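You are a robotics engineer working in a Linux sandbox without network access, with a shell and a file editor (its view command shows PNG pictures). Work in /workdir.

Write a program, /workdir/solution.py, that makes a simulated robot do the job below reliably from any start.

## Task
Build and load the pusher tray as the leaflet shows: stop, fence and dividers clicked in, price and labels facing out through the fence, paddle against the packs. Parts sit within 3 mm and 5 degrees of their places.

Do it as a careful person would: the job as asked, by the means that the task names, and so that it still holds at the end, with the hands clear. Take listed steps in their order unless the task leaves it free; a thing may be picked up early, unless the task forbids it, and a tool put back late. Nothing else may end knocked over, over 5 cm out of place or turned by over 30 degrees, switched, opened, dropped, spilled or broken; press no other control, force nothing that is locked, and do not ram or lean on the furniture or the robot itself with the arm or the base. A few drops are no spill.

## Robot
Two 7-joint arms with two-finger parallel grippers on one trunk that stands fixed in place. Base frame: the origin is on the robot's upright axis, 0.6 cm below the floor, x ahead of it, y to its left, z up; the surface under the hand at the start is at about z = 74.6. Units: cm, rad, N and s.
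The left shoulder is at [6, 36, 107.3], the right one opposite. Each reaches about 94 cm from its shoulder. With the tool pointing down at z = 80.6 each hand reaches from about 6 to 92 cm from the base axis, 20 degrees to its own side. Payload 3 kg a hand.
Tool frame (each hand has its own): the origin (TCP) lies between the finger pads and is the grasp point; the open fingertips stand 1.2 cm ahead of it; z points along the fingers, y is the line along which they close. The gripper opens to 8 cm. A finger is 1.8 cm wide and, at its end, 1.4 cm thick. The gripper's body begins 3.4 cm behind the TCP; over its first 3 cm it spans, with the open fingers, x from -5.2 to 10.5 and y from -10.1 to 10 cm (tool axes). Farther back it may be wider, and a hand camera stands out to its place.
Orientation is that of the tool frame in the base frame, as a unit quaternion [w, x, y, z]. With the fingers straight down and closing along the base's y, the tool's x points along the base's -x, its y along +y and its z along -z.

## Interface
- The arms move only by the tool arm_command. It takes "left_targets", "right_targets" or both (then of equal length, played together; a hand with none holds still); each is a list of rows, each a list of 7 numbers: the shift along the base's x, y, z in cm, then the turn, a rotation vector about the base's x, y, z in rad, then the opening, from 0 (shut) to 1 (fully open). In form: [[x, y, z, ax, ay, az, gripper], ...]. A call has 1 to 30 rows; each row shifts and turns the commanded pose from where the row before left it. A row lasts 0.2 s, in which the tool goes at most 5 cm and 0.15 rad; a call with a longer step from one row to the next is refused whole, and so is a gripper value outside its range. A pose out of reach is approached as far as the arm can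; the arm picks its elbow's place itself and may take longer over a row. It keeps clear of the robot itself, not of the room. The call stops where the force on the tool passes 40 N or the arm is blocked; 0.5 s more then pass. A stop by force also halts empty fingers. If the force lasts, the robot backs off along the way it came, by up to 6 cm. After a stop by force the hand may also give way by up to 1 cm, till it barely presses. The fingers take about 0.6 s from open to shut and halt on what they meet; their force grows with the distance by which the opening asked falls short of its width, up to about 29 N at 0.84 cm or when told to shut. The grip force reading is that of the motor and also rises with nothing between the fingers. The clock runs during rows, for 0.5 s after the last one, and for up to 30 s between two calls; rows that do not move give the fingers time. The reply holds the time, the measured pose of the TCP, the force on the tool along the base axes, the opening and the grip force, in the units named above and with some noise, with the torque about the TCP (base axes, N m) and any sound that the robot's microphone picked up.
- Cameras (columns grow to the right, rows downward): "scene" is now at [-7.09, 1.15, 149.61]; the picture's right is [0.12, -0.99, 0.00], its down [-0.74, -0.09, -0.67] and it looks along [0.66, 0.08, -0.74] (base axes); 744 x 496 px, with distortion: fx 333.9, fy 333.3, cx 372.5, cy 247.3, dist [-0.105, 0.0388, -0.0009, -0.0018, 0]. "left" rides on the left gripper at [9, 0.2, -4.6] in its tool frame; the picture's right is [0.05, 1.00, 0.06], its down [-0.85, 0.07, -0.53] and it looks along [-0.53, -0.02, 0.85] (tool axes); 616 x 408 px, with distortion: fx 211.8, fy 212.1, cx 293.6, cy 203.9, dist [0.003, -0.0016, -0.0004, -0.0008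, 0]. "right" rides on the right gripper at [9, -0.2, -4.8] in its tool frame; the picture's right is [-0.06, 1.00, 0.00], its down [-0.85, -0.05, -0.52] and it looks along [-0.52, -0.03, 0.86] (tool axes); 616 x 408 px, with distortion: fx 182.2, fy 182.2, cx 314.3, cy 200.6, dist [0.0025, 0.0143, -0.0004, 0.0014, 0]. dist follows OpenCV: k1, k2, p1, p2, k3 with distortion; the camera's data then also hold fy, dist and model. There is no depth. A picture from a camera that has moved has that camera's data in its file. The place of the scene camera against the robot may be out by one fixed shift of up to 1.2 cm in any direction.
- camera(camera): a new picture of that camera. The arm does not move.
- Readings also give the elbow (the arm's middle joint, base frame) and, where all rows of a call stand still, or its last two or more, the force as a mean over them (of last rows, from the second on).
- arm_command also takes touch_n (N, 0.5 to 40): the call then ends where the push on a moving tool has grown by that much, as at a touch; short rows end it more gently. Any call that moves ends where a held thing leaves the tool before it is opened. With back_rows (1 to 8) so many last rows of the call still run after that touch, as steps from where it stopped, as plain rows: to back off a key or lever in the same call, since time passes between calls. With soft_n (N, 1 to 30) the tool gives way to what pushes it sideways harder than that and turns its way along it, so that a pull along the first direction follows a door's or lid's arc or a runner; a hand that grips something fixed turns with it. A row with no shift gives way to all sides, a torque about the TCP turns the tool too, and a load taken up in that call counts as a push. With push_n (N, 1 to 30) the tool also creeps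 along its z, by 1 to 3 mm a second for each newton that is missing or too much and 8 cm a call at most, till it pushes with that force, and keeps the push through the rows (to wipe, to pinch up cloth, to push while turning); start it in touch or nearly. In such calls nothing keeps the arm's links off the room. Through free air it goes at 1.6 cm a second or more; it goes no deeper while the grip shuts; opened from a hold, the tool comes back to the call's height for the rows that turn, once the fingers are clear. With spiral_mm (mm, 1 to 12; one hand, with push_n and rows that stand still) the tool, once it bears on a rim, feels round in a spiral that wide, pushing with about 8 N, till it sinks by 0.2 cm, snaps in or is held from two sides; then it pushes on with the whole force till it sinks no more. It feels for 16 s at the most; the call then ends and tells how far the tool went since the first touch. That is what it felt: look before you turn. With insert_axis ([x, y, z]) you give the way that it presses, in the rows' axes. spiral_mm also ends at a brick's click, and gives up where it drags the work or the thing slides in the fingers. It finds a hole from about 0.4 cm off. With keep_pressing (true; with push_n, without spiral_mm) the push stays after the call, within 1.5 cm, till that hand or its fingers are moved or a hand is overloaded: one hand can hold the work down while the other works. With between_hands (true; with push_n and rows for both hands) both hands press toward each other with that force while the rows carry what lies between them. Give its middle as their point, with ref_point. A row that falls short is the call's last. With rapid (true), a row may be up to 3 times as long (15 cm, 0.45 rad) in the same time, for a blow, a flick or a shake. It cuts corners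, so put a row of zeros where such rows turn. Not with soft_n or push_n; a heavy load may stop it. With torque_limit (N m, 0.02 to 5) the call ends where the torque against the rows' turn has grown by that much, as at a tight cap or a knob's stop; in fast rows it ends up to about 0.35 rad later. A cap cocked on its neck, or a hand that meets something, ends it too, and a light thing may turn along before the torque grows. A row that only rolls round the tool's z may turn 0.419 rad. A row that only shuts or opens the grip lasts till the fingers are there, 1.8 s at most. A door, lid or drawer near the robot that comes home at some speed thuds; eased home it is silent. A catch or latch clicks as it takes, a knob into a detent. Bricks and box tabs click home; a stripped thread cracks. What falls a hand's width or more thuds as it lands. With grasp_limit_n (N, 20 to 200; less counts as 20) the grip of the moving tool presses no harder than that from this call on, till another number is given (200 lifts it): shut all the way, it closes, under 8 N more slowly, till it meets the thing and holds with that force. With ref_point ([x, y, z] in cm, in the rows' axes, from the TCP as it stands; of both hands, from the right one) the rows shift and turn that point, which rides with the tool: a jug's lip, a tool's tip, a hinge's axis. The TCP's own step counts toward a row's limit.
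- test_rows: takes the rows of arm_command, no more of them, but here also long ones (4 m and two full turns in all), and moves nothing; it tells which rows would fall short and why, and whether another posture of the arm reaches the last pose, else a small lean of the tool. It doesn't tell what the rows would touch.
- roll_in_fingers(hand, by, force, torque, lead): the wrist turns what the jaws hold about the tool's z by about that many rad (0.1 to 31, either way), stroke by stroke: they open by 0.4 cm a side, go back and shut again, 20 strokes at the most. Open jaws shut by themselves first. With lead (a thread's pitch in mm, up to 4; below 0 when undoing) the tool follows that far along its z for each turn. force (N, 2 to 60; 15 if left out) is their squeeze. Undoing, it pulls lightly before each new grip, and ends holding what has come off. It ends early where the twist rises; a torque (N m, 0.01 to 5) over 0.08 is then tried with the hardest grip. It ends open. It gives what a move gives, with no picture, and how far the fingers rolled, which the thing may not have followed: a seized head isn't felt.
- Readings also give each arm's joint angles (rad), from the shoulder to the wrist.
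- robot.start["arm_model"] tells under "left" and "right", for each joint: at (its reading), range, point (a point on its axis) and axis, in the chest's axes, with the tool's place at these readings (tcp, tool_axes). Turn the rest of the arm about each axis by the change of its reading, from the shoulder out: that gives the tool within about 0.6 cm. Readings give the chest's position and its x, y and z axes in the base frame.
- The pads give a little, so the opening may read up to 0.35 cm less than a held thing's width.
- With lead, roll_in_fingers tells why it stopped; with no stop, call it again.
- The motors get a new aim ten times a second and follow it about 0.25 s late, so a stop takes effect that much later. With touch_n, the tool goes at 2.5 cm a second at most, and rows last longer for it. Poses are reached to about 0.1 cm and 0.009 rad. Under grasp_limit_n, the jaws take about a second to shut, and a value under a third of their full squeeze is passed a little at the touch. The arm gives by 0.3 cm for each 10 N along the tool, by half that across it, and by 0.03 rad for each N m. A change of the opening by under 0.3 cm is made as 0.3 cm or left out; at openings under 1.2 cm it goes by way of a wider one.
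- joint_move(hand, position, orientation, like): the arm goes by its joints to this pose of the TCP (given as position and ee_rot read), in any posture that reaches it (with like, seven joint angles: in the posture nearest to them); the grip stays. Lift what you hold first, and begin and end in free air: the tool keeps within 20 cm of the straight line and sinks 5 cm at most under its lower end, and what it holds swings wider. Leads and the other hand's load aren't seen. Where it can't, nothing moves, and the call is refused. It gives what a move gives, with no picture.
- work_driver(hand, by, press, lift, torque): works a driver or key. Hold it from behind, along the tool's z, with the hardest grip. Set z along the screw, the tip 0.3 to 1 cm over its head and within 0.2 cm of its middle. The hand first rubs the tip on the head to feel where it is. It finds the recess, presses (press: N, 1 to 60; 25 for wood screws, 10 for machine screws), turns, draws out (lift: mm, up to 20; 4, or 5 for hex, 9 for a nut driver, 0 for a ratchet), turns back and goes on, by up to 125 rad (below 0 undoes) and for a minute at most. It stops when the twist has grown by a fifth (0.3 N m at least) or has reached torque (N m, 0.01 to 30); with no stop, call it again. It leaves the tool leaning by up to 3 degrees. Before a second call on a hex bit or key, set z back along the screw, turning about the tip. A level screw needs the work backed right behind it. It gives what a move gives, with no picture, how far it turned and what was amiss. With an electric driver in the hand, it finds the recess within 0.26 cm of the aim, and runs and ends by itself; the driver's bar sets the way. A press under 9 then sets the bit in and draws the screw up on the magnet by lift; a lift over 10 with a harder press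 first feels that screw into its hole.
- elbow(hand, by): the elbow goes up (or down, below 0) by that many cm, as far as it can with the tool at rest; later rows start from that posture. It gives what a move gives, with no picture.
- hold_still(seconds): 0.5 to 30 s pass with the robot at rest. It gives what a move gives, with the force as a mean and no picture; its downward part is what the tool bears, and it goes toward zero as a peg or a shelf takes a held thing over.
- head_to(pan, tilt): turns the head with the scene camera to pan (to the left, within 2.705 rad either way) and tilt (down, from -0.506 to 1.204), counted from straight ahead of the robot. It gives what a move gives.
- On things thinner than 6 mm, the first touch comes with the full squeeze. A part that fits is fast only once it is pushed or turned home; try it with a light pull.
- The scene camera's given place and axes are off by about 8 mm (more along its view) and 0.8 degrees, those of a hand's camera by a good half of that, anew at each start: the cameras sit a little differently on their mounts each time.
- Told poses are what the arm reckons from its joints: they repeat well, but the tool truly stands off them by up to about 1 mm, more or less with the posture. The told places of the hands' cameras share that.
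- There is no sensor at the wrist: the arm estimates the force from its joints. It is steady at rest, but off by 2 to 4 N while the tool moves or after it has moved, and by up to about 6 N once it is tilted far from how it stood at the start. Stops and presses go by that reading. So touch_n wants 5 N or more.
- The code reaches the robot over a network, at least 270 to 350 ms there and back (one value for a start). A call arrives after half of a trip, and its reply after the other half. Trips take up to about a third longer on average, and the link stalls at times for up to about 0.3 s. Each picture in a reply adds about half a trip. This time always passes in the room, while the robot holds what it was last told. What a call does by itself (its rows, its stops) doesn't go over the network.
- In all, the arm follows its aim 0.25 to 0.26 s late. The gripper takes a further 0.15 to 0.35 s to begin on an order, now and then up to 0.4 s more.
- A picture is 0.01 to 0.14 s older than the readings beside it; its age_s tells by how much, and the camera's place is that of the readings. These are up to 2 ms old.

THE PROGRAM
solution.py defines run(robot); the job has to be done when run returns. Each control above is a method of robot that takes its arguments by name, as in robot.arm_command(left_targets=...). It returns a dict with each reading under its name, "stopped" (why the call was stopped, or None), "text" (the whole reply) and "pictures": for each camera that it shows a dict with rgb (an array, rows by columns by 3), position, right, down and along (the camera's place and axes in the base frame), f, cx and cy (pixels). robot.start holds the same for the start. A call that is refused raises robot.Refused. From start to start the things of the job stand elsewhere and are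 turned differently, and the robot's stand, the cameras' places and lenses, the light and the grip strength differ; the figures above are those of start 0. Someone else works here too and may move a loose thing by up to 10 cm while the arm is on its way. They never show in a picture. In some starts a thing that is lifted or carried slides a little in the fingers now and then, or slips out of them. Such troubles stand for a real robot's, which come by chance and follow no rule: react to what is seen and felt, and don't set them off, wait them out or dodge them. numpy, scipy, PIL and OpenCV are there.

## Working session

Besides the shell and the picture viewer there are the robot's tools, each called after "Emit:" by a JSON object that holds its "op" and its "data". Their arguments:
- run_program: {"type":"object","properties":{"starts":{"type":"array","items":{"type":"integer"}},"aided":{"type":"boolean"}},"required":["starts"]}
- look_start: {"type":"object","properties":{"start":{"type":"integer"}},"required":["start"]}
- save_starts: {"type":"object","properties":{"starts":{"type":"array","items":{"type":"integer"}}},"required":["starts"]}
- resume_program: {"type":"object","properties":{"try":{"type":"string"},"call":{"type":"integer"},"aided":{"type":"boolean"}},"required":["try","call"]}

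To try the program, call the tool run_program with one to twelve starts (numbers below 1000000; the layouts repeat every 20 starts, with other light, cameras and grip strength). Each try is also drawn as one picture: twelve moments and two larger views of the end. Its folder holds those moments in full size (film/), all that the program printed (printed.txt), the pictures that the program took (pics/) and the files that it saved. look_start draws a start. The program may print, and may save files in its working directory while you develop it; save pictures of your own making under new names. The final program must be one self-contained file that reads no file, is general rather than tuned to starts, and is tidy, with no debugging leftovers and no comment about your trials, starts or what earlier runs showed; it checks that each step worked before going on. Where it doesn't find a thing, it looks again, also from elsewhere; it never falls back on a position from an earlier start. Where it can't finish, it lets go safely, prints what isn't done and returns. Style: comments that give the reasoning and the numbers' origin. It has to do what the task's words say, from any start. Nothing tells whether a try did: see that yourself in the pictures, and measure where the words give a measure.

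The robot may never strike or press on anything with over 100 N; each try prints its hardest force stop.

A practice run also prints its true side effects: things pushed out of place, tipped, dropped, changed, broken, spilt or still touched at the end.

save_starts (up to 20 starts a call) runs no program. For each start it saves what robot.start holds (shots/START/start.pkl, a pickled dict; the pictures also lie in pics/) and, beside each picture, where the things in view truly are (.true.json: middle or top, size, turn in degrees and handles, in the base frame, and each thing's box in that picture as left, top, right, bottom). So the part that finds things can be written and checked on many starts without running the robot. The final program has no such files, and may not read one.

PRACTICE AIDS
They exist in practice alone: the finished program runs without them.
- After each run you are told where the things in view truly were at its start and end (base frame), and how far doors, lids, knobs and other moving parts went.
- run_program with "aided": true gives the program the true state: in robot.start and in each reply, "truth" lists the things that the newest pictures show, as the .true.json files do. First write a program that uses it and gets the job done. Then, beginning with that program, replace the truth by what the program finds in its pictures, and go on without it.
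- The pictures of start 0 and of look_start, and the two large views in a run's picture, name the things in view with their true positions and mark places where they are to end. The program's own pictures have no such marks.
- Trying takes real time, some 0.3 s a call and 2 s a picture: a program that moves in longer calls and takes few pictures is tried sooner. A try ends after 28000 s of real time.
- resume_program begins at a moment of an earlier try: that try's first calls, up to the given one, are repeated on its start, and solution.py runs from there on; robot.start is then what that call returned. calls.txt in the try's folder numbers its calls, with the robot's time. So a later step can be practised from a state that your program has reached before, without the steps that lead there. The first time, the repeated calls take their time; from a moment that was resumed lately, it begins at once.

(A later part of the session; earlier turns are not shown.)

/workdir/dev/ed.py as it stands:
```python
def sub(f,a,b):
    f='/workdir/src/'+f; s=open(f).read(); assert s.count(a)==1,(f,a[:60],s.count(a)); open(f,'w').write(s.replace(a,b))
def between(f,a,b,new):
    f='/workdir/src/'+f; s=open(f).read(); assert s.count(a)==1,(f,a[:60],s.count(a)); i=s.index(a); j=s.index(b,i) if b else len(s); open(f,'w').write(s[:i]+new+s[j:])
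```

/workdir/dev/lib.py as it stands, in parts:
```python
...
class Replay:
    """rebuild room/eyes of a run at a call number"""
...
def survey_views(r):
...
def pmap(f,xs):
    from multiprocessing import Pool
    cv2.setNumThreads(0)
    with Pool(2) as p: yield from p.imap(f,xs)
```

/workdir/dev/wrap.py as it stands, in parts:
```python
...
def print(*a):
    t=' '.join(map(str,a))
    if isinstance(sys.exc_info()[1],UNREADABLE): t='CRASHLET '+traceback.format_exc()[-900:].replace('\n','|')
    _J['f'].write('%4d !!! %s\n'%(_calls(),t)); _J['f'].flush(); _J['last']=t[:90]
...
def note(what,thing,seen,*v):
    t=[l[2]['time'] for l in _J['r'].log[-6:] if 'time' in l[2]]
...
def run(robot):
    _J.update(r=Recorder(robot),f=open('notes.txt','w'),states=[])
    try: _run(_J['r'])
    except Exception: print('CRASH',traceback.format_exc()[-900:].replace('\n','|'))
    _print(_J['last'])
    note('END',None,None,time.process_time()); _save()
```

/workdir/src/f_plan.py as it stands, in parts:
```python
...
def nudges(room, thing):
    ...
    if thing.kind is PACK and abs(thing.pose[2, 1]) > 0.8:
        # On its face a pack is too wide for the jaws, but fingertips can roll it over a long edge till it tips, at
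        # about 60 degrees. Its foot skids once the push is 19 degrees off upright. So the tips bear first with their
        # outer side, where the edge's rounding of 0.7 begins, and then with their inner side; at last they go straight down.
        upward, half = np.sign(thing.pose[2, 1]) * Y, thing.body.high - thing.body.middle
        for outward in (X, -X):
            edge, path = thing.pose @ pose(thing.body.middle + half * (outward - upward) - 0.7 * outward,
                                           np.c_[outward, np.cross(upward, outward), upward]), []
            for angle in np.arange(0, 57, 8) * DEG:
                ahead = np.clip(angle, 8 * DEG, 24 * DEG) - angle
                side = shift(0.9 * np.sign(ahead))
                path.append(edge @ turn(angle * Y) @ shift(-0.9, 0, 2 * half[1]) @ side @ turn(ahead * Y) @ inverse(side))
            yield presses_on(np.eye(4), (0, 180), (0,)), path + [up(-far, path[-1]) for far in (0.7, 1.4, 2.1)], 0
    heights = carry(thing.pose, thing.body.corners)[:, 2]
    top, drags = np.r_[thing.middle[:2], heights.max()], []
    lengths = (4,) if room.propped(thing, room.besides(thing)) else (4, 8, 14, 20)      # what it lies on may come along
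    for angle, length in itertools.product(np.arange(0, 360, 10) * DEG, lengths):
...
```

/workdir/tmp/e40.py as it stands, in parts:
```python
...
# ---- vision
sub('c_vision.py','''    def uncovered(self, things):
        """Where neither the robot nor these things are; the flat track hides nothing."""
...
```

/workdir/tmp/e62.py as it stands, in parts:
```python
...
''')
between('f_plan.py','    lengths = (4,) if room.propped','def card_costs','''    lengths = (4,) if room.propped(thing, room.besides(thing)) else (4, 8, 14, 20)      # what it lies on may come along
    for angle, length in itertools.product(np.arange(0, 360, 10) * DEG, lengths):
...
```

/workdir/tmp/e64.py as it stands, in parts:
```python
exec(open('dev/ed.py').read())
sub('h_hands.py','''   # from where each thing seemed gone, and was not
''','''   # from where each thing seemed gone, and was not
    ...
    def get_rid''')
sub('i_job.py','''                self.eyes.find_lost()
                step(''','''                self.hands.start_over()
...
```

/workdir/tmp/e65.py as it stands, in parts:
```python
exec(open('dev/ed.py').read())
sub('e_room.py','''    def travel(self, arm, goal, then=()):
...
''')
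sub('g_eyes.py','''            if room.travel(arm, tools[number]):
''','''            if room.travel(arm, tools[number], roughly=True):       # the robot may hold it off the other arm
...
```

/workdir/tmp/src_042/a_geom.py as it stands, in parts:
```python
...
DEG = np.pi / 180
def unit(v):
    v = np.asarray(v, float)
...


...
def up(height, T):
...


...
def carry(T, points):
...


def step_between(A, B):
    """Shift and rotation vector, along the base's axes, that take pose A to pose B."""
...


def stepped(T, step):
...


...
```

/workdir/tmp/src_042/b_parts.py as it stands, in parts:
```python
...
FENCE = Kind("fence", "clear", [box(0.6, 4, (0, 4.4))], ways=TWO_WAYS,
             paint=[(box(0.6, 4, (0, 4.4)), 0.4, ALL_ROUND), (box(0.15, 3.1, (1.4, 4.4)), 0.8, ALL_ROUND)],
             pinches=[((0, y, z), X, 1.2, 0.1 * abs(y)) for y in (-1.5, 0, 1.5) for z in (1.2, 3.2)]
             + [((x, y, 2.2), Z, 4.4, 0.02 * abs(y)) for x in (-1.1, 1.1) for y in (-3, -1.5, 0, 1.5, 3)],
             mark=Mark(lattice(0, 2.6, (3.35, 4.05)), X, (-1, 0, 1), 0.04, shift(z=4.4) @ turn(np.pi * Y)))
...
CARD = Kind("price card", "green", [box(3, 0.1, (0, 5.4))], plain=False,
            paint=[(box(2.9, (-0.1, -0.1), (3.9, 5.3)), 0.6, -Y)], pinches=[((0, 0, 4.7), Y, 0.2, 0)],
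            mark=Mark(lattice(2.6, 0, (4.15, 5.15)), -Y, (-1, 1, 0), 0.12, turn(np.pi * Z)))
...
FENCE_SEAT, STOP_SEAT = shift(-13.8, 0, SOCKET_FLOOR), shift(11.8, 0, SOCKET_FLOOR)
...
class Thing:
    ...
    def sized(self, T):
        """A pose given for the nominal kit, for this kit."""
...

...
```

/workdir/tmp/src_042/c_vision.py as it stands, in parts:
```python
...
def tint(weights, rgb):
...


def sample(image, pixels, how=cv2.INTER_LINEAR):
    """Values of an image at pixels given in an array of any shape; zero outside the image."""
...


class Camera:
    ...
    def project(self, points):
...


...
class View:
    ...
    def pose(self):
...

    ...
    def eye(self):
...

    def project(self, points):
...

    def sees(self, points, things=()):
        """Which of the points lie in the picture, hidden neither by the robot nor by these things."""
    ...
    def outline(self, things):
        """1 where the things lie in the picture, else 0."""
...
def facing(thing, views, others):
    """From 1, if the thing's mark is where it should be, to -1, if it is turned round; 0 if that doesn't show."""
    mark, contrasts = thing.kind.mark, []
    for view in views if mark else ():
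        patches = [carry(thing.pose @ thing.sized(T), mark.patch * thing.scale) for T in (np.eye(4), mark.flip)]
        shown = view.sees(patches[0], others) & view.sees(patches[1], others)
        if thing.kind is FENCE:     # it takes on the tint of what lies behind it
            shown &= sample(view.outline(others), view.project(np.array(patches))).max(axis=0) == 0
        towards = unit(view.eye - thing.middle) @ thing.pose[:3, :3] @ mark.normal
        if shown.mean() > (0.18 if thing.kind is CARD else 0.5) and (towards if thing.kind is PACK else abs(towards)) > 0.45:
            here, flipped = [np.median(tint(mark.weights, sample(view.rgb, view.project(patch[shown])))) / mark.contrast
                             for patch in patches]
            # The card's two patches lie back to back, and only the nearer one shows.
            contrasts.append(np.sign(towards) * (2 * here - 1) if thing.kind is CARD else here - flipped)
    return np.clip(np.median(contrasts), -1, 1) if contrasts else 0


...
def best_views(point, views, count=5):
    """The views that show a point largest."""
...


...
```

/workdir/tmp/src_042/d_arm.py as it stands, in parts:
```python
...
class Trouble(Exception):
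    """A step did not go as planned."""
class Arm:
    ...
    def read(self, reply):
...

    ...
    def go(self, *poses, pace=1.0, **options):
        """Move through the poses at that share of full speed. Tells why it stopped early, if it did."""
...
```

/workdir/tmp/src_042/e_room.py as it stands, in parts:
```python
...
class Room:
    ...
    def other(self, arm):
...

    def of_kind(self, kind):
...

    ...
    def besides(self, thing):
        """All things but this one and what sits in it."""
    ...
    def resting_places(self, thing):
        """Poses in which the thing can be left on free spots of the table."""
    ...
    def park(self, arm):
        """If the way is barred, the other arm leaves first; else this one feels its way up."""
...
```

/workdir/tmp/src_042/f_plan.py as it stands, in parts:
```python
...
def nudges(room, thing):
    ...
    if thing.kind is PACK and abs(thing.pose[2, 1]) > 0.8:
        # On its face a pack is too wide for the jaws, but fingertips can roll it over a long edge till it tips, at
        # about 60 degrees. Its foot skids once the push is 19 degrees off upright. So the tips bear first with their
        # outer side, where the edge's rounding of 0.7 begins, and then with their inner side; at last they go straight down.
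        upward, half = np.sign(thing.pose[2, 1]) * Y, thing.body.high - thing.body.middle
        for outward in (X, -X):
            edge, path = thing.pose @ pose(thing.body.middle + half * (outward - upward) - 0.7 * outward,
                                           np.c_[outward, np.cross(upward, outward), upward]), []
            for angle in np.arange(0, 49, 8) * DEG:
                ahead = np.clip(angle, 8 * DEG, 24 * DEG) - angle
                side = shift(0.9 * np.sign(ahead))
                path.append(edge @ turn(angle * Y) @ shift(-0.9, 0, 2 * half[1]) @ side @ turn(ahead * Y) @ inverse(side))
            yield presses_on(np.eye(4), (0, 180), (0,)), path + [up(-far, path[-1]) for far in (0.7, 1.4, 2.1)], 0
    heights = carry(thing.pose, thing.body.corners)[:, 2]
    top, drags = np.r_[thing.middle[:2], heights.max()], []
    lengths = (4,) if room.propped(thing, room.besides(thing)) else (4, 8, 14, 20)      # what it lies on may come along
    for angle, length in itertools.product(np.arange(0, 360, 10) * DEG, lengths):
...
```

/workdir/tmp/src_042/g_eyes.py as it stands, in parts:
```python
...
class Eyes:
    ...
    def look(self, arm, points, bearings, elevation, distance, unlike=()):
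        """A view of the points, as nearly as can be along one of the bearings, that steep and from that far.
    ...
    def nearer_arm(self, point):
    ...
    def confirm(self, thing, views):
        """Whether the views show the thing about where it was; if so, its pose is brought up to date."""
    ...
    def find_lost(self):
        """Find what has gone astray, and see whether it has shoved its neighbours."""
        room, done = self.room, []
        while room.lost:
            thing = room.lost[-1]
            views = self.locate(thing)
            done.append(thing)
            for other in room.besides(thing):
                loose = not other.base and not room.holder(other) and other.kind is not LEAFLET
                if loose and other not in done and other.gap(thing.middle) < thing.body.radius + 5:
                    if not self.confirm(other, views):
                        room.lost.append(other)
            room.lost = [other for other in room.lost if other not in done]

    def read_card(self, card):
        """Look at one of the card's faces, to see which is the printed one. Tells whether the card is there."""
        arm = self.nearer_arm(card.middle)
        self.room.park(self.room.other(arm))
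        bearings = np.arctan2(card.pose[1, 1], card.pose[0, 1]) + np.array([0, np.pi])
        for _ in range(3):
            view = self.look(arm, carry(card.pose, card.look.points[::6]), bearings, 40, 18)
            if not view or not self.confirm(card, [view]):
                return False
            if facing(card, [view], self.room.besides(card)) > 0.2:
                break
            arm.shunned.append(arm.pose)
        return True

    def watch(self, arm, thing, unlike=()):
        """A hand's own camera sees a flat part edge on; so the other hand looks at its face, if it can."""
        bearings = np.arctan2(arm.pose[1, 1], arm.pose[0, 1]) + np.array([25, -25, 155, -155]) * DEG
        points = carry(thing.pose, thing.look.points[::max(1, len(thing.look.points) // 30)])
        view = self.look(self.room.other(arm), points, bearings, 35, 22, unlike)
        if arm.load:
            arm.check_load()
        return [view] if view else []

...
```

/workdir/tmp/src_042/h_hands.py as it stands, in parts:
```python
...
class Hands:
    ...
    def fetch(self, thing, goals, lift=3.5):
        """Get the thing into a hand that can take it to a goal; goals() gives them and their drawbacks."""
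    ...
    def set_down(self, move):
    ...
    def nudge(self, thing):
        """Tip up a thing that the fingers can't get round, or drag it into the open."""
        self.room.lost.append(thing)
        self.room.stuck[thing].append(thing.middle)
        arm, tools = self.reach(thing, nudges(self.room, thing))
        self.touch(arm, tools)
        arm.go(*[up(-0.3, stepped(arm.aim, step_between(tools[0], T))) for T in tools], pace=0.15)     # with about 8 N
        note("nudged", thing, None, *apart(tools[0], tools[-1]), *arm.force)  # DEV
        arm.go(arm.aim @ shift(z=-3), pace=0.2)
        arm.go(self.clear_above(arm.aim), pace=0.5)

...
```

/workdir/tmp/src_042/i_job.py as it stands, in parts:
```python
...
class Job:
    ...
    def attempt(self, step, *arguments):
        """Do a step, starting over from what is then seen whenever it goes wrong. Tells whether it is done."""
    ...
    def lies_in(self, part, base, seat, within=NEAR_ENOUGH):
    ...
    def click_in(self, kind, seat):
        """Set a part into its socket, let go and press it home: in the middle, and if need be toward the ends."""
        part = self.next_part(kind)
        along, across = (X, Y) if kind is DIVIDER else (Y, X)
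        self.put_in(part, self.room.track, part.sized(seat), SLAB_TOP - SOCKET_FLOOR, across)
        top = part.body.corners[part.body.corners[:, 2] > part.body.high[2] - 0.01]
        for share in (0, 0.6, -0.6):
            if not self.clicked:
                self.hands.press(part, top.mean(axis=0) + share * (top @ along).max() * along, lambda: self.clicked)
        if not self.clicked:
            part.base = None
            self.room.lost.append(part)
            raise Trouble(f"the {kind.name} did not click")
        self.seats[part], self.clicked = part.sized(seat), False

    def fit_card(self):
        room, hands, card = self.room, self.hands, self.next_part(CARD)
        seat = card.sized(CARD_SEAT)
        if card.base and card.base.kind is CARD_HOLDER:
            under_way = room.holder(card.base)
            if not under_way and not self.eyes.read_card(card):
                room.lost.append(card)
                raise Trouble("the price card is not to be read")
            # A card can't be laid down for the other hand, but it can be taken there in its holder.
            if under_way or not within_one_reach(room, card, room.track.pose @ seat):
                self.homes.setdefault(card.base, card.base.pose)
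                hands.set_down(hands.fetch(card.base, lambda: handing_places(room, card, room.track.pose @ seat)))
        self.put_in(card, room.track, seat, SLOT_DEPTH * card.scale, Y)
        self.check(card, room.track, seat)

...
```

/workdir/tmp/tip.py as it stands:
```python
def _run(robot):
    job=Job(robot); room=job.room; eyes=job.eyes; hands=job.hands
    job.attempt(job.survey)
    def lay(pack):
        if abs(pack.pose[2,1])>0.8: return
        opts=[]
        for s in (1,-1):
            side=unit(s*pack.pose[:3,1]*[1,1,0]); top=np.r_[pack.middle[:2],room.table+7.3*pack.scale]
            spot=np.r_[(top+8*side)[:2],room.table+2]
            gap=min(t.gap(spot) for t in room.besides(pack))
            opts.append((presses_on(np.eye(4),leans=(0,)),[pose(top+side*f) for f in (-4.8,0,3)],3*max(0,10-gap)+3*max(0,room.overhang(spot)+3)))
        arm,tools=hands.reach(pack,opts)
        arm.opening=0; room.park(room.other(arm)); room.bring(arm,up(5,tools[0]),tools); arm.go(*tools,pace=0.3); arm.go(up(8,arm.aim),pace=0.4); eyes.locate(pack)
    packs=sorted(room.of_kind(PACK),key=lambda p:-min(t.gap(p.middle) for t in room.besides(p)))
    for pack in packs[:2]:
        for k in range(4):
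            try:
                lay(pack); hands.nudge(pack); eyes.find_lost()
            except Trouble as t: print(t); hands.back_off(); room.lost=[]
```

```bash
cd /workdir && sed -i "s/_print(_J\['last'\])/_print(_J.get('last'))/" dev/*.py; python tmp/t62.py 44; for s in 245 7 217; do echo $s; grep -E "touch|nudged|search +pack|!!!" runs/044_start$s/notes.txt | awk '$1>50' | sed 's/  */ /g' | cut -c1-85; done
```

```text
044_start217 66:JAMt90 130:t93 161:drag 192:drag 222:t93
245
 61 143 search pack sup 0.70 mer 0.78 err(0.09 -0.03 -0.04|78 t79) 
 66 183 touch 0.01 0.03 0.06
 67 188 nudged pack 5.75 0.28 7.20 -3.60 31.90
 78 206 search pack sup 0.61 mer 0.70 err(0.08 0.03 0.01|90 t90) 
 85 251 touch 0.07 -0.02 0.14
 86 257 nudged pack 5.88 0.28 0.30 1.80 7.50
 98 277 search pack sup 0.48 mer 0.68 err(0.24 0.22 0.04|180 t93) 
 111 331 search pack sup 0.57 mer 0.72 err(0.30 0.01 -0.26|179 t93) 
 116 370 touch -0.00 -0.02 0.24
 117 372 nudged pack 4.00 0.00 1.30 0.50 -0.10
 128 390 search pack sup 0.50 mer 0.71 err(0.26 0.17 0.05|180 t93) 
 141 445 search pack sup 0.55 mer 0.73 err(0.33 0.15 0.02|179 t93) 
 146 485 touch -0.08 -0.01 0.11
 147 488 nudged pack 8.00 0.00 0.40 4.50 7.20
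 158 506 search pack sup 0.54 mer 0.73 err(0.31 0.13 0.03|180 t93) 
 173 563 search pack sup 0.52 mer 0.72 err(-0.27 -0.32 -0.00|90 t90) 
 178 605 touch -0.00 -0.02 0.12
 179 610 nudged pack 5.88 0.28 -0.80 0.80 2.80
 190 627 search pack sup 0.52 mer 0.72 err(0.18 0.18 0.06|179 t93) 
 204 682 search pack sup 0.53 mer 0.73 err(0.20 0.11 0.07|179 t93) 
 209 724 touch 0.06 0.03 0.09
 210 729 nudged pack 14.00 0.00 -3.30 1.00 4.70
 221 748 search pack sup 0.59 mer 0.77 err(0.26 0.14 0.08|179 t93) 
 235 803 search pack sup 0.51 mer 0.73 err(0.02 0.04 0.09|179 t93) 
 240 843 touch 0.07 -0.04 0.04
 241 847 nudged pack 8.00 0.00 -3.50 2.80 5.70
 252 866 search pack sup 0.57 mer 0.76 err(0.10 0.07 0.08|179 t93) 
 265 920 search pack sup 0.57 mer 0.75 err(0.12 0.11 0.07|179 t93) 
 272 966 touch 0.02 0.01 0.08
 273 969 nudged pack 4.00 0.00 1.60 -0.30 3.70
 284 984 search pack sup 0.55 mer 0.74 err(0.14 -0.08 0.02|90 t90) 
7
 62 146 search pack sup 0.68 mer 0.73 err(0.06 0.07 -0.04|0 t0) 
 67 178 touch 0.06 0.02 0.08
 68 182 nudged pack 8.00 0.00 2.10 -2.90 6.60
 79 200 search pack sup 0.65 mer 0.71 err(0.01 0.13 -0.05|1 t0) 
 92 249 search pack sup 0.64 mer 0.72 err(0.10 0.06 -0.05|90 t90) 
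 97 285 touch 0.02 -0.01 0.06
 98 291 nudged pack 5.94 0.28 -0.60 0.40 -0.20
 109 310 search pack sup 0.54 mer 0.63 err(0.13 0.01 -0.00|180 t93) 
 123 363 search pack sup 0.56 mer 0.68 err(0.13 0.06 -0.01|179 t93) 
 128 401 touch 0.03 -0.04 0.08
 129 402 nudged pack 14.00 0.00 1.00 0.10 0.70
 140 421 search pack sup 0.52 mer 0.65 err(0.13 -0.09 0.03|179 t93) 
 153 471 search pack sup 0.55 mer 0.68 err(0.12 -0.02 -0.00|179 t93) 
 158 511 touch -0.01 0.03 0.07
 159 516 nudged pack 14.00 0.00 3.20 -0.20 8.00
 170 534 search pack sup 0.50 mer 0.63 err(-0.05 0.09 0.02|180 t93) 
 183 584 search pack sup 0.61 mer 0.63 err(-0.12 0.18 -0.07|90 t90) 
 188 621 touch 0.04 0.02 0.08
 189 623 nudged pack 4.00 0.00 -3.00 -3.40 7.00
 200 639 search pack sup 0.60 mer 0.65 err(-0.06 0.12 -0.08|90 t90) 
 208 674 search pack sup 0.61 mer 0.72 err(-0.07 0.12 -0.01|0 t0) 
 213 712 touch 0.05 0.02 0.09
 214 716 nudged pack 8.00 0.00 -2.00 -4.00 5.10
 225 732 search pack sup 0.65 mer 0.68 err(-0.00 0.13 -0.06|90 t90) 
 231 766 touch 0.03 0.01 0.08
 232 772 nudged pack 5.95 0.28 -0.70 1.50 1.10
 244 790 search pack sup 0.61 mer 0.66 err(-0.05 0.09 -0.06|90 t90) 
 250 822 touch 0.05 0.01 0.09
 251 828 nudged pack 5.95 0.28 -0.40 0.50 1.10
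 263 846 search pack sup 0.60 mer 0.66 err(-0.03 0.14 -0.09|90 t90) 
217
 60 143 search pack sup 0.65 mer 0.68 err(-0.04 0.02 -0.04|90 t90) 
 65 182 touch -0.02 -0.02 0.10
 66 187 nudged pack 5.63 0.28 0.10 1.20 -0.20
 77 204 search pack sup 0.33 mer 0.46 err(-0.15 0.41 -0.01|92 t90) 
 86 241 search pack sup 0.33 mer 0.44 err(-0.57 0.55 -0.03|92 t90) 
 104 288 search pack sup 0.49 mer 0.38 err(-0.34 -0.21 -0.00|180 t90) 
 124 350 search pack sup 0.60 mer 0.65 err(-0.12 -0.06 -0.03|90 t90) 
 129 390 touch 0.03 0.03 0.11
 130 396 nudged pack 5.63 0.28 -0.40 -1.30 6.20
 142 415 search pack sup 0.54 mer 0.62 err(-0.08 -0.10 0.02|179 t93) 
 155 466 search pack sup 0.54 mer 0.66 err(-0.11 -0.15 -0.00|178 t93) 
 160 506 touch 0.04 -0.08 0.05
 161 511 nudged pack 14.00 0.00 -2.30 -3.40 9.00
 172 529 search pack sup 0.54 mer 0.65 err(0.03 -0.06 0.02|179 t93) 
 185 582 search pack sup 0.52 mer 0.65 err(-0.09 -0.14 0.01|179 t93) 
 191 622 touch -0.02 -0.01 0.05
 192 624 nudged pack 4.00 0.00 1.70 -0.50 6.50
 203 642 search pack sup 0.55 mer 0.63 err(-0.03 -0.02 0.02|179 t93) 
 216 694 search pack sup 0.68 mer 0.65 err(0.03 0.01 -0.05|73 t71) 
 221 733 touch 0.05 -0.04 -0.38
 222 739 nudged pack 5.61 0.28 -1.50 1.10 2.60
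 233 754 search pack sup 0.49 mer 0.62 err(0.14 0.03 0.03|179 t93) 
 233 !!! no hand can get at the pack
 233 !!! no hand can get at the pack
 233 !!! no hand can get at the packTraceback (most recent call last):
  File "/workdir/tmp/t62.py", line 11, in <module>
    w=L[i].split(); n=int(w[0]); rep=log[n][2]
                                     ~~~^^^
IndexError: list index out of range
```

```bash
cd /workdir && for s in 245 7 217; do echo $s; grep -n "passed its limit" -B0 runs/044_start$s/calls.txt | cut -c1-200 | head -3; done; cat > tmp/t63.py <<'EOF'
import pickle,numpy as np
np.set_printoptions(precision=2,suppress=True,linewidth=170)
for d,ns in (('044_start217',[66,130]),):
    log=[l for l in pickle.load(open('runs/'+d+'/log.pkl','rb')) if l[0]!='test_rows']
    for n,l in enumerate(log):
        if 'limit' in str(l[2].get('stopped')): print(n,l[2]['stopped'])
    for n in ns:
        for m in (n-1,n,n+1):
            nm,kw,rep=log[m]; s='left' if 'left_targets' in kw else 'right'
            print(m,rep[s+'_position'],rep[s+'_wrist_force'],str(rep['stopped'])[:60])
        print(np.cumsum(np.array(log[n][1][s+'_targets'])[:,:6],0))
        for m in (n-6,n+11):
            print([ (a['centre'],a['yaw'],a.get('tilt')) for a in log[m][2].get('truth',[]) if 'pack' in a['name'] and a['centre'][2]<78.5])
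EOF
python tmp/t63.py; head -c 1500 runs/044_start7/calls.txt | head -5
```

```text
245
7
217
66 stopped in row 20 (left hand): the force on the tool passed its limit at 40 N (the readings are from after the stop); the commanded pose is now the measured one
128 stopped in row 7 (left hand): the force on the tool passed its limit at 40 N (the readings are from after the stop); the commanded pose is now the measured one
65 [65.03, 30.29, 79.88] [-0.1, 1.5, 2.0] stopped in row 4 (left hand): the force on the tool changed 
66 [63.23, 33.53, 79.4] [0.1, 1.2, -0.2] stopped in row 20 (left hand): the force on the tool passed 
67 [62.58, 34.67, 82.17] [2.5, -0.6, -0.2] None
[[ 0.    0.   -0.3   0.    0.    0.  ]
 [-0.3   0.53 -0.34  0.    0.    0.  ]
 [-0.36  0.63 -0.35 -0.02 -0.01 -0.  ]
 [-0.42  0.73 -0.35 -0.03 -0.02 -0.  ]
 [-0.47  0.83 -0.36 -0.05 -0.03 -0.  ]
 [-0.53  0.92 -0.36 -0.07 -0.04 -0.  ]
 [-0.58  1.02 -0.37 -0.09 -0.05 -0.  ]
 [-0.64  1.12 -0.38 -0.1  -0.06 -0.  ]
 [-0.7   1.22 -0.38 -0.12 -0.07 -0.  ]
 [-0.75  1.32 -0.4  -0.14 -0.08 -0.  ]
 [-0.81  1.41 -0.42 -0.16 -0.09 -0.  ]
 [-0.86  1.51 -0.44 -0.17 -0.1  -0.  ]
 [-0.92  1.61 -0.47 -0.19 -0.11 -0.  ]
 [-0.97  1.7  -0.49 -0.21 -0.12 -0.  ]
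 [-1.03  1.8  -0.51 -0.23 -0.13 -0.  ]
 [-1.08  1.89 -0.53 -0.24 -0.14 -0.  ]
 [-1.41  2.47 -0.6  -0.24 -0.14 -0.  ]
 [-1.73  3.03 -0.75 -0.24 -0.14 -0.  ]
 [-2.04  3.56 -1.   -0.24 -0.14 -0.  ]
 [-2.32  4.06 -1.33 -0.24 -0.14 -0.  ]
 [-2.32  4.06 -2.03 -0.24 -0.14 -0.  ]
 [-2.32  4.06 -2.73 -0.24 -0.14 -0.  ]
 [-2.32  4.06 -3.43 -0.24 -0.14 -0.  ]]
[([66.4, 28.0, 76.3], 120.0, 90)]
[([66.3, 28.4, 76.3], 120.0, 90)]
129 [64.89, 30.66, 79.89] [-2.2, 0.5, 1.3] stopped in row 5 (left hand): the force on the tool changed 
130 [62.51, 34.75, 76.5] [-0.4, -1.3, 6.2] None
131 [61.8, 35.77, 79.15] [0.3, -0.4, 0.8] None
[[ 0.    0.   -0.3   0.    0.    0.  ]
 [-0.31  0.53 -0.34  0.    0.    0.  ]
 [-0.36  0.63 -0.35 -0.02 -0.01  0.  ]
 [-0.42  0.73 -0.35 -0.03 -0.02  0.  ]
 [-0.48  0.82 -0.36 -0.05 -0.03  0.  ]
 [-0.53  0.92 -0.37 -0.07 -0.04  0.  ]
 [-0.59  1.02 -0.37 -0.09 -0.05  0.  ]
 [-0.64  1.12 -0.38 -0.1  -0.06  0.  ]
 [-0.7   1.22 -0.38 -0.12 -0.07  0.  ]
 [-0.76  1.31 -0.4  -0.14 -0.08  0.  ]
 [-0.81  1.41 -0.43 -0.16 -0.09  0.  ]
 [-0.87  1.51 -0.45 -0.17 -0.1   0.  ]
 [-0.92  1.6  -0.47 -0.19 -0.11  0.  ]
 [-0.98  1.7  -0.49 -0.21 -0.12  0.  ]
 [-1.03  1.79 -0.51 -0.22 -0.13  0.  ]
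 [-1.09  1.89 -0.53 -0.24 -0.14  0.  ]
 [-1.42  2.46 -0.6  -0.24 -0.14  0.  ]
 [-1.74  3.02 -0.76 -0.24 -0.14  0.  ]
 [-2.05  3.56 -1.   -0.24 -0.14  0.  ]
 [-2.34  4.05 -1.33 -0.24 -0.14  0.  ]
 [-2.34  4.05 -2.03 -0.24 -0.14  0.  ]
 [-2.34  4.05 -2.73 -0.24 -0.14  0.  ]
 [-2.34  4.05 -3.43 -0.24 -0.14  0.  ]]
[([66.3, 28.4, 76.3], 120.0, 90)]
[([64.3, 31.7, 78.1], 30.0, 93)]
1 1.3 s arm_command
2 3.3 s joint_move
3 5.9 s joint_move
4 7.3 s arm_command
5 9.6 s joint_move
```

```bash
cd /workdir && cat > tmp/e.py <<'EOF'
exec(open('dev/ed.py').read())
sub('f_plan.py','for angle in np.arange(0, 57, 8) * DEG:','for angle in np.arange(0, 49, 8) * DEG:')
sub('h_hands.py','''        arm.go(*[up(-0.3, stepped(arm.aim, step_between(tools[0], T))) for T in tools], pace=0.15)     # with about 8 N
''','''        arm.go(*[up(-0.3, stepped(arm.aim, step_between(tools[0], T))) for T in tools], pace=0.08, push_n=10)
        arm.aim = arm.pose      # the robot has moved its aim to keep up the push
''')
EOF
python tmp/e.py; sed -i 's/room.table+7.3\*pack.scale/room.table+7.5*pack.scale/; s/arm.go(\*tools,pace=0.3)/arm.go(*tools,pace=0.7)/; s/lay(pack); hands.nudge(pack); eyes.find_lost()/lay(pack)\n                if abs(pack.pose[2,1])>0.8: hands.nudge(pack); eyes.find_lost()/' tmp/tip.py; sh dev/build.sh tmp/tip.py; sed -n '/def take_in/,/def rows/p' src/d_arm.py
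```

```text
    def take_in(self, reply):
        """Note the reply to a move. Tells why the move stopped early, if it did."""
        self.listen(reply)
        if reply["stopped"]:
            self.aim = self.pose
            if "left the tool" in reply["stopped"]:     # the fingers are still closing on nothing
                self.listen(self.robot.hold_still(seconds=1.5))
        return reply["stopped"]

    def go(self, *poses, pace=1.0, **options):
        """Move through the poses at that share of full speed. Tells why it stopped early, if it did."""
        rows = self.rows(poses, pace)
        for first in range(0, len(rows), ROWS):
            stopped = self.take_in(self.robot.arm_command(**{self.name + "_targets": rows[first:first + ROWS]}, **options))
            if stopped:
                return stopped
        self.aim = poses[-1]
        return None

    def swing(self, postures, goal):
        """Move by the joints through the postures, the last being the goal's. Tells why it stopped early, if it did.

        Rows would leave the posture to the arm, whose shoulder then drifts till it turns over.
        """
        for posture, tool in zip(postures, [*self.forward(postures)[0][:-1], goal]):
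            orientation = np.roll(Rotation.from_matrix(tool[:3, :3]).as_quat(), 1)
            try:
                stopped = self.take_in(self.robot.joint_move(hand=self.name, position=tool[:3, 3].tolist(),
                                                             orientation=orientation.tolist(), like=posture.tolist()))
            except self.robot.Refused:
                note("refused", None, None, *tool[:3, 3])  # DEV
                stopped = self.go(*self.forward(np.linspace(self.joints, posture, 9))[0][1:-1], tool, pace=0.6)
            if stopped:
                return stopped
            self.aim = tool
        return None

    def set_opening(self, opening, **options):
        self.opening = opening
        return self.go(self.aim, **options)

    def aim_for(self, goal):
        """What to command for that goal, given how far the tool now stands off its aim."""
        return stepped(self.aim, step_between(self.pose, goal))

    def settle(self, goal, within=0.03):
        """Take out the millimetre by which friction in the joints leaves the tool short of its aim."""
        for _ in range(5):
            distance, angle = apart(self.pose, goal)
            if max(distance, 8 * angle) < within or distance > 0.6:
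                break
            self.go(stepped(self.aim, 0.8 * step_between(self.pose, goal)))

    def feel(self, goal, step=0.12, force=6):
        """Go toward the goal by that step a row, till something is touched. Tells whether it was."""
        for _ in range(4):
            before = self.pose
            if not self.go(goal, pace=step / ROW_CM, touch_n=force):
                return False
            # The force is only estimated, so a touch counts once the tool can't get on.
            if apart(before, self.pose)[0] < 0.1 or self.load and not self.holding():
                break
        return True
```

Emit:
{"op": "run_program", "data": {"starts": [245,7,217], "aided": true}}

```text
start 245: the program ran to its end; ended at 738 s after 227 calls; force stops 1, the hardest at 40 N; side effects: none; picture: runs/045_start245/film.png
truly, at the start (base frame, cm): pusher track middle [66.4, -9.7, 74.3], turned -75.0 degrees; pusher paddle middle [69.6, -30.8, 76.9], turned -145.0 degrees; coil spring middle [62.9, -35.7, 75.3], turned 103.0 degrees; sprout price card middle [55.4, 25.0, 76.4], turned 28.0 degrees; slim sprout pack middle [57.1, 14.2, 78.1], turned 128.0 degrees; slim sprout pack middle [49.9, -35.4, 78.1], turned 121.0 degrees; slim sprout pack middle [55.8, 35.0, 78.1], turned -124.0 degrees; rear stop middle [81.0, -44.0, 74.1], turned 157.0 degrees; clear fence middle [42.1, 16.5, 73.9], turned -79.0 degrees; lane divider middle [45.7, -10.5, 76.0], turned -86.0 degrees; lane divider middle [54.0, -4.1, 76.0], turned -80.0 degrees; card holder middle [55.4, 24.9, 74.1], turned 28.0 degrees; spring holder middle [62.9, -35.7, 74.1], turned -80.0 degrees
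truly, at the end (base frame, cm): pusher track middle [66.4, -9.7, 74.3], turned -75.0 degrees; pusher paddle middle [69.8, -30.7, 76.9], turned -146.0 degrees; coil spring middle [64.9, -37.9, 75.3], turned 88.0 degrees; sprout price card middle [55.4, 25.0, 76.4], turned 28.0 degrees; slim sprout pack middle [65.4, 25.2, 77.5], turned 30.0 degrees; slim sprout pack middle [55.0, -27.3, 77.5], turned -119.0 degrees; slim sprout pack middle [55.8, 35.0, 78.1], turned -124.0 degrees; rear stop middle [81.0, -44.0, 74.1], turned 157.0 degrees; clear fence middle [42.1, 16.5, 73.9], turned -79.0 degrees; lane divider middle [45.7, -10.5, 76.0], turned -86.0 degrees; lane divider middle [54.0, -4.1, 76.0], turned -80.0 degrees; card holder middle [55.4, 24.9, 74.1], turned 28.0 degrees; leaflet middle [89.0, -8.2, 85.7], turned -75.0 degrees
None

start 7: the program ran to its end; ended at 894 s after 272 calls; force stops 0; side effects: none; picture: runs/045_start7/film.png
truly, at the start (base frame, cm): pusher track middle [48.0, -9.2, 74.1], turned -93.0 degrees; pusher paddle middle [51.7, -31.0, 76.8], turned 113.0 degrees; coil spring middle [40.5, -34.7, 75.2], turned 95.0 degrees; sprout price card middle [33.4, -34.8, 76.3], turned -68.0 degrees; slim sprout pack middle [55.5, 12.9, 78.0], turned 0.0 degrees; slim sprout pack middle [49.0, 22.0, 78.0], turned 23.0 degrees; slim sprout pack middle [57.9, 34.4, 78.0], turned -110.0 degrees; rear stop middle [32.6, 16.7, 74.0], turned -120.0 degrees; clear fence middle [60.3, -40.1, 73.7], turned 97.0 degrees; lane divider middle [28.0, -13.9, 75.9], turned -91.0 degrees; lane divider middle [32.4, -4.5, 75.9], turned -92.0 degrees; spring holder middle [40.5, -34.7, 74.0], turned -85.0 degrees; leaflet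 middle [71.5, -5.4, 85.5], turned -92.0 degrees; card holder middle [33.2, -34.8, 74.0], turned -68.0 degrees
truly, at the end (base frame, cm): pusher track middle [48.0, -9.2, 74.1], turned -93.0 degrees; pusher paddle middle [51.7, -31.0, 76.8], turned 113.0 degrees; coil spring middle [40.5, -34.7, 75.2], turned 95.0 degrees; sprout price card middle [33.4, -34.8, 76.3], turned -68.0 degrees; slim sprout pack middle [55.6, 21.7, 75.5], turned -8.0 degrees; slim sprout pack middle [47.1, 25.3, 78.0], turned 67.0 degrees; slim sprout pack middle [65.6, 19.8, 75.5], turned -116.0 degrees; rear stop middle [32.6, 16.7, 74.0], turned -120.0 degrees; clear fence middle [60.3, -40.1, 73.7], turned 97.0 degrees; lane divider middle [28.0, -13.9, 75.9], turned -91.0 degrees; lane divider middle [32.4, -4.5, 75.9], turned -92.0 degrees; leaflet middle [71.4, -5.9, 85.5], turned -91.0 degrees
None

start 217: the program ran to its end; ended at 783 s after 243 calls; force stops 1, the hardest at 40 N; side effects: none; picture: runs/045_start217/film.png
truly, at the start (base frame, cm): pusher track middle [73.2, -13.0, 75.1], turned 76.0 degrees; pusher paddle middle [86.7, 16.7, 77.6], turned -80.0 degrees; coil spring middle [59.2, -35.1, 76.0], turned 48.0 degrees; sprout price card middle [50.3, -30.5, 77.1], turned -79.0 degrees; slim sprout pack middle [65.9, -42.2, 78.7], turned -143.0 degrees; slim sprout pack middle [72.6, 12.3, 78.7], turned -96.0 degrees; slim sprout pack middle [78.2, 35.2, 78.7], turned 133.0 degrees; rear stop middle [53.5, -57.7, 74.9], turned -96.0 degrees; clear fence middle [61.5, 9.0, 74.7], turned -21.0 degrees; lane divider middle [52.7, -11.6, 76.7], turned -93.0 degrees; lane divider middle [59.2, -10.4, 76.7], turned -83.0 degrees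; card holder middle [50.1, -30.5, 74.9], turned -79.0 degrees; spring holder middle [59.2, -35.1, 74.9], turned -132.0 degrees
truly, at the end (base frame, cm): pusher track middle [73.2, -13.0, 75.1], turned 76.0 degrees; pusher paddle middle [87.3, 17.2, 77.6], turned -71.0 degrees; coil spring middle [59.2, -35.1, 76.0], turned 48.0 degrees; sprout price card middle [50.3, -30.5, 77.1], turned -79.0 degrees; slim sprout pack middle [65.9, -42.2, 78.7], turned -143.0 degrees; slim sprout pack middle [80.3, 15.5, 78.1], turned 131.0 degrees; slim sprout pack middle [70.4, 21.9, 76.3], turned 107.0 degrees; rear stop middle [53.5, -57.7, 74.9], turned -96.0 degrees; clear fence middle [61.5, 9.0, 74.7], turned -21.0 degrees; lane divider middle [52.7, -11.6, 76.7], turned -93.0 degrees; lane divider middle [59.2, -10.4, 76.7], turned -83.0 degrees; leaflet middle [96.7, -19.0, 88.3], turned -104.0 degrees
None
```

```bash
cd /workdir && python tmp/t62.py 45; cat > tmp/t63.py <<'EOF'
import pickle,numpy as np,glob,sys,re
np.set_printoptions(precision=2,suppress=True,linewidth=170)
for d in sorted(glob.glob('runs/'+sys.argv[1]+'*')):
    log=[l for l in pickle.load(open(d+'/log.pkl','rb')) if l[0]!='test_rows']
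    print(d)
    for n,l in enumerate(log):
        if 'limit' in str(l[2].get('stopped')): print(n,l[2]['stopped'][:80],{k:v for k,v in l[1].items() if 'targ' not in k})
    for n in [int(l.split()[0]) for l in open(d+'/notes.txt') if 'nudged' in l]:
        nm,kw,rep=log[n]; s='left' if 'left_targets' in kw else 'right'
        m=max(i for i in range(n) if 'touch_n' in log[i][1])
        p0=np.array(log[m][2][s+'_position'])
        def tr(rng):
            for i in rng:
                c=[(a['centre'],a['yaw'],a.get('tilt')) for a in (log[i][2].get('truth') or []) if 'pack' in a['name'] and a.get('tilt') and np.hypot(*(np.array(a['centre'])-p0)[:2])<7] if log[i][0]=='camera' else []
                if c: return c[0]
        print(n,[ (np.array(log[i][2][s+'_position'])-p0).round(2).tolist()+[log[i][2][s+'_wrist_force'][2]] for i in range(m+1,n+1)],tr(range(m,0,-1)),tr(range(n,len(log))))
EOF
python tmp/t63.py 045
```

```text
045_start217 68:t90 86:t90 114:t90 142:t90 173:drag 191:JAMt90 209:t93
045_start245 70:t90 90:JAMt90 110:t90 130:t93 165:t93
045_start7 69:t93 117:t87 136:t87 167:drag 202:t90 222:t89 241:drag
runs/045_start217
191 stopped in row 5 (left hand): the force on the tool passed its limit at 40 N (th {'push_n': 10}
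68 [[-1.49, 2.06, -0.22, 10.8], [-2.43, 3.28, -3.43, 3.1]] ([67.8, 27.4, 76.3], 126.0, 90) ([68.5, 26.4, 76.3], 124.0, 90)
86 [[-1.26, 2.02, -0.17, 12.3], [-2.11, 3.27, -3.5, 3.4]] ([68.5, 26.4, 76.3], 124.0, 90) ([69.5, 25.1, 76.3], 121.0, 90)
114 [[-1.18, 2.07, -0.17, 11.9], [-2.06, 3.46, -3.26, 2.3]] ([69.5, 25.1, 76.3], 121.0, 90) ([69.8, 23.4, 76.3], 112.0, 90)
142 [[-0.82, 2.49, -0.16, 13.8], [-1.48, 4.01, -2.94, 2.6]] ([69.8, 23.4, 76.3], 112.0, 90) ([70.4, 21.9, 76.3], 107.0, 90)
173 [[-3.84, -0.03, 0.0, 8.6]] ([81.6, 11.0, 76.3], -100.0, 90) ([77.8, 10.9, 76.3], -100.0, 90)
191 [[-0.27, -2.53, -0.18, 11.6], [-0.53, -3.6, -0.58, -0.2]] ([77.8, 10.9, 76.3], -100.0, 90) ([78.2, 12.3, 76.3], -104.0, 90)
209 [[-0.37, -2.53, -0.14, 11.5], [-0.76, -3.64, -4.16, 1.9]] ([78.2, 12.3, 76.3], -104.0, 90) ([77.7, 9.6, 78.1], 166.0, 93)
runs/045_start245
90 stopped in row 5 (left hand): the force on the tool passed its limit at 40 N (th {'push_n': 10}
70 [[-1.89, 1.61, -0.21, 9.4], [-3.13, 2.65, -3.88, 1.1]] ([55.4, -28.1, 75.6], 138.0, 90) ([56.8, -28.6, 75.6], 143.0, 90)
90 [[-1.97, 1.52, -0.26, 9.8], [-2.95, 2.27, -0.75, -0.7]] ([56.8, -28.6, 75.6], 143.0, 90) ([56.1, -27.8, 75.6], 148.0, 90)
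110 [[-1.94, 1.21, -0.15, 8.9], [-3.43, 2.09, -3.63, 0.9]] ([56.1, -27.8, 75.6], 148.0, 90) ([58.0, -29.0, 75.6], 150.0, 90)
130 [[-2.08, 1.19, -0.14, 10.0], [-3.85, 2.14, -3.02, 1.1]] ([58.0, -29.0, 75.6], 150.0, 90) ([55.0, -27.3, 77.5], -119.0, 93)
165 [[1.67, -2.04, -0.28, 11.8], [2.49, -3.14, -3.89, 2.2]] ([66.9, 21.8, 75.6], 128.0, 90) ([69.0, 19.3, 77.5], 38.0, 93)
runs/045_start7
69 [[1.07, 2.6, -0.27, 12.2], [1.2, 3.32, -4.61, 17.5]] ([71.3, 29.8, 75.5], -109.0, 90) ([72.3, 32.5, 77.4], -19.0, 93)
117 [[1.37, 2.38, -0.31, 9.2], [1.6, 3.12, -4.56, 22.5]] ([66.7, 21.0, 75.5], -117.0, 90) ([65.7, 19.0, 75.6], -110.0, 87)
136 [[0.96, 2.45, -0.35, 11.3], [1.05, 3.23, -4.59, 22.3]] ([65.7, 19.0, 75.6], -110.0, 87) ([65.3, 18.7, 75.6], -104.0, 87)
167 [[2.6, 3.09, -0.01, 9.0]] ([55.5, 17.7, 75.5], 4.0, 90) ([58.0, 20.8, 75.5], 5.0, 90)
202 [[1.04, 2.34, -0.29, 11.9], [1.13, 3.34, -4.59, 20.5]] ([68.4, 20.0, 75.5], -111.0, 90) ([68.6, 18.0, 75.6], -103.0, 90)
222 [[0.65, 2.47, -0.4, 10.9], [0.6, 3.34, -4.62, 21.7]] ([68.6, 18.0, 75.6], -103.0, 90) ([68.3, 17.4, 75.7], -119.0, 89)
241 [[-2.82, 2.36, -0.18, 11.6]] ([68.3, 17.4, 75.7], -119.0, 89) ([65.6, 19.8, 75.5], -116.0, 90)
```

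```bash
cd /workdir && cp tmp/src_042/h_hands.py tmp/src_042/f_plan.py src/ && cat > tmp/e.py <<'EOF'
exec(open('dev/ed.py').read())
sub('f_plan.py','for angle in np.arange(0, 49, 8) * DEG:','for angle in np.arange(0, (57, 49)[len(room.stuck[thing]) % 2], 8) * DEG:     # every other time, farther')
sub('c_vision.py','''        if thing.kind is FENCE:     # it takes on the tint of what lies behind it
            shown &= sample(view.outline(others), view.project(np.array(patches))).max(axis=0) == 0
        towards = unit(view.eye - thing.middle) @ thing.pose[:3, :3] @ mark.normal
''','''        sight = unit(view.eye - thing.middle) @ thing.pose[:3, :3]
        towards = sight @ mark.normal
        if thing.kind is FENCE:     # it takes on the tint of what lies behind it, and at a slant that of its own rim
            shown &= sample(view.outline(others), view.project(np.array(patches))).max(axis=0) == 0
            shown &= abs(sight[2]) < SLANT * abs(towards)
''')
EOF
python tmp/e.py; cat > tmp/t64.py <<'EOF'
exec(open('dev/lib.py').read())
def one(d):
    try:
        r=Replay(d)
        st=[x for x in r.states if x[2]=='survey'][0]
        R,vs,_=survey_views(r)
    except Exception as e: return []
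    f=R.of_kind(FENCE)[0]; out=[]
    mark=FENCE.mark; others=R.besides(f)
    for view in best_views(f.middle,vs):
        patches=[carry(f.pose@f.sized(T),mark.patch*f.scale) for T in (np.eye(4),mark.flip)]
        shown=view.sees(patches[0],others)&view.sees(patches[1],others)&(sample(view.outline(others),view.project(np.array(patches))).max(axis=0)==0)
        s=unit(view.eye-f.middle)@f.pose[:3,:3]
        if shown.mean()>.5 and abs(s[0])>.45:
            a,b=[np.median(tint(mark.weights,sample(view.rgb,view.project(p[shown]))))/mark.contrast for p in patches]
            out.append((abs(s[2]/s[0]),a-b))
    return out
ds=sorted(glob.glob('runs/04[012]_*'))
res=list(pmap(one,ds)); A=np.array([x for r in res for x in r])
for lo,hi in ((0,.3),(.3,.6),(.6,.8),(.8,1),(1,1.2),(1.2,3)):
    m=(A[:,0]>=lo)&(A[:,0]<hi); print(lo,hi,m.sum(),np.percentile(A[m,1],[0,10,50]) if m.any() else '')
print([(sum(x[0]<.9 for x in r),len(r)) for r in res])
EOF
OMP_NUM_THREADS=1 python tmp/t64.py | sed 's/np.int64//g'
```

```text
0 0.3 67 [0.55 1.08 1.32]
0.3 0.6 23 [0.84 0.92 1.3 ]
0.6 0.8 8 [0.88 0.99 1.58]
0.8 1 12 [-1.34  0.81  1.39]
1 1.2 5 [0.71 0.85 1.41]
1.2 3 11 [0.43 0.51 1.17]
[((3), 5), ((3), 3), ((4), 4), ((3), 4), ((4), 4), ((1), 3), ((4), 4), ((4), 5), ((3), 4), ((4), 4), ((3), 3), ((2), 2), ((4), 4), ((2), 4), ((5), 5), ((4), 4), ((3), 4), ((3), 4), ((4), 4), ((2), 3), ((5), 5), ((3), 4), ((3), 3), ((3), 5), ((4), 4), ((2), 3), ((4), 5), ((3), 4), ((3), 5), ((4), 4), ((3), 3), ((4), 4)]
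```

```bash
cd /workdir && cat > tmp/e.py <<'EOF'
exec(open('dev/ed.py').read())
sub('c_vision.py','''     # it takes on the tint of what lies behind it, and at a slant that of its own rim''','''     # it takes on the tint of what lies behind it; and standing, that of its bright top''')
sub('c_vision.py','abs(sight[2]) < SLANT * abs(towards)','abs(sight[2] * thing.pose[2, 2]) < 0.9 * abs(towards)')
between('g_eyes.py','    def read_card(','    def watch(','''    def read_mark(self, thing):
        """Look from low down at a face of the standing card or fence, to see how it is turned. Tells whether it is there."""
        arm, normal = self.nearer_arm(thing.middle), thing.pose[:3, :3] @ thing.kind.mark.normal
        self.room.park(self.room.other(arm))
        bearings = np.arctan2(normal[1], normal[0]) + np.array([0, np.pi])
        for _ in range(3):
            view = self.look(arm, carry(thing.pose, thing.look.points[::6]), bearings, 40 if thing.kind is CARD else 30, 18)
            if not view or not self.confirm(thing, [view]):
                return False
            if facing(thing, [view], self.room.besides(thing)) > 0.2:
                break
            arm.shunned.append(arm.pose)
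        return True

''')
sub('g_eyes.py','''            room.lost = [other for other in room.lost if other not in done]
''','''            room.lost = [other for other in room.lost if other not in done]
            if thing.kind is FENCE and abs(thing.pose[2, 0]) < 0.5:
                self.read_mark(thing)
''')
sub('i_job.py','self.eyes.read_card(card)','self.eyes.read_mark(card)')
sub('i_job.py','''            self.room.lost.append(part)
            raise Trouble(f"the {kind.name} did not click")''','''            self.room.lost.append(part)
            self.eyes.find_lost()
            # The fence also goes into its socket upside down, and over the dark track its slot doesn't show.
            if kind is FENCE and self.lies_in(part, self.room.track, part.sized(seat)):
                part.pose = part.pose @ part.sized(FENCE.mark.flip)
            raise Trouble(f"the {kind.name} did not click")''')
EOF
cat dev/ed.py; python tmp/e.py; grep -n "def watch" -B4 -A3 src/g_eyes.py; grep -n "def move\b" -A12 src/e_room.py
cat > tmp/fen.py <<'EOF'
def _run(robot):
    job=Job(robot); room=job.room; eyes=job.eyes; hands=job.hands
    job.attempt(job.survey)
    f=room.of_kind(FENCE)[0]
    def stand():
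        hands.set_down(hands.fetch(f,lambda:([T for T in room.resting_places(f) if T[2,2]<-.9],0)))
    job.attempt(stand)
    f.pose=f.pose@f.sized(FENCE.mark.flip); room.lost.append(f); eyes.find_lost(); note('READ',f,f,f.pose[2,2])
    # now pretend that it was misread
    if f.pose[2,2]<0: f.pose=f.pose@f.sized(FENCE.mark.flip)
    job.attempt(job.click_in,FENCE,FENCE_SEAT); job.attempt(job.finish); print('end',f in job.seats)
EOF
sh dev/build.sh tmp/fen.py
```

```text
def sub(f,a,b):
    f='/workdir/src/'+f; s=open(f).read(); assert s.count(a)==1,(f,a[:60],s.count(a)); open(f,'w').write(s.replace(a,b))
def between(f,a,b,new):
    f='/workdir/src/'+f; s=open(f).read(); assert s.count(a)==1,(f,a[:60],s.count(a)); i=s.index(a); j=s.index(b,i) if b else len(s); open(f,'w').write(s[:i]+new+s[j:])
333-                break
334-            arm.shunned.append(arm.pose)
335-        return True
336-
337:    def watch(self, arm, thing, unlike=()):
338-        """A hand's own camera sees a flat part edge on; so the other hand looks at its face, if it can."""
339-        bearings = np.arctan2(arm.pose[1, 1], arm.pose[0, 1]) + np.array([25, -25, 155, -155]) * DEG
340-        points = carry(thing.pose, thing.look.points[::max(1, len(thing.look.points) // 30)])
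35:    def move(self, thing, to):
36-        """Note that a thing, with all that sits in it, is now at that pose."""
37-        for rider in self.things:
38-            if rider.base is thing:
39-                self.move(rider, to @ inverse(thing.pose) @ rider.pose)
40-        thing.pose = to
41-
42-    def along(self, thing):
43-        """How far behind the track's middle the thing is."""
44-        return (inverse(self.track.pose) @ thing.pose)[0, 3]
45-
46-    def slide(self, paddle, to):
47-        """Note that the paddle has slid along the rail to that x, and the packs before it as far as they had to."""
```

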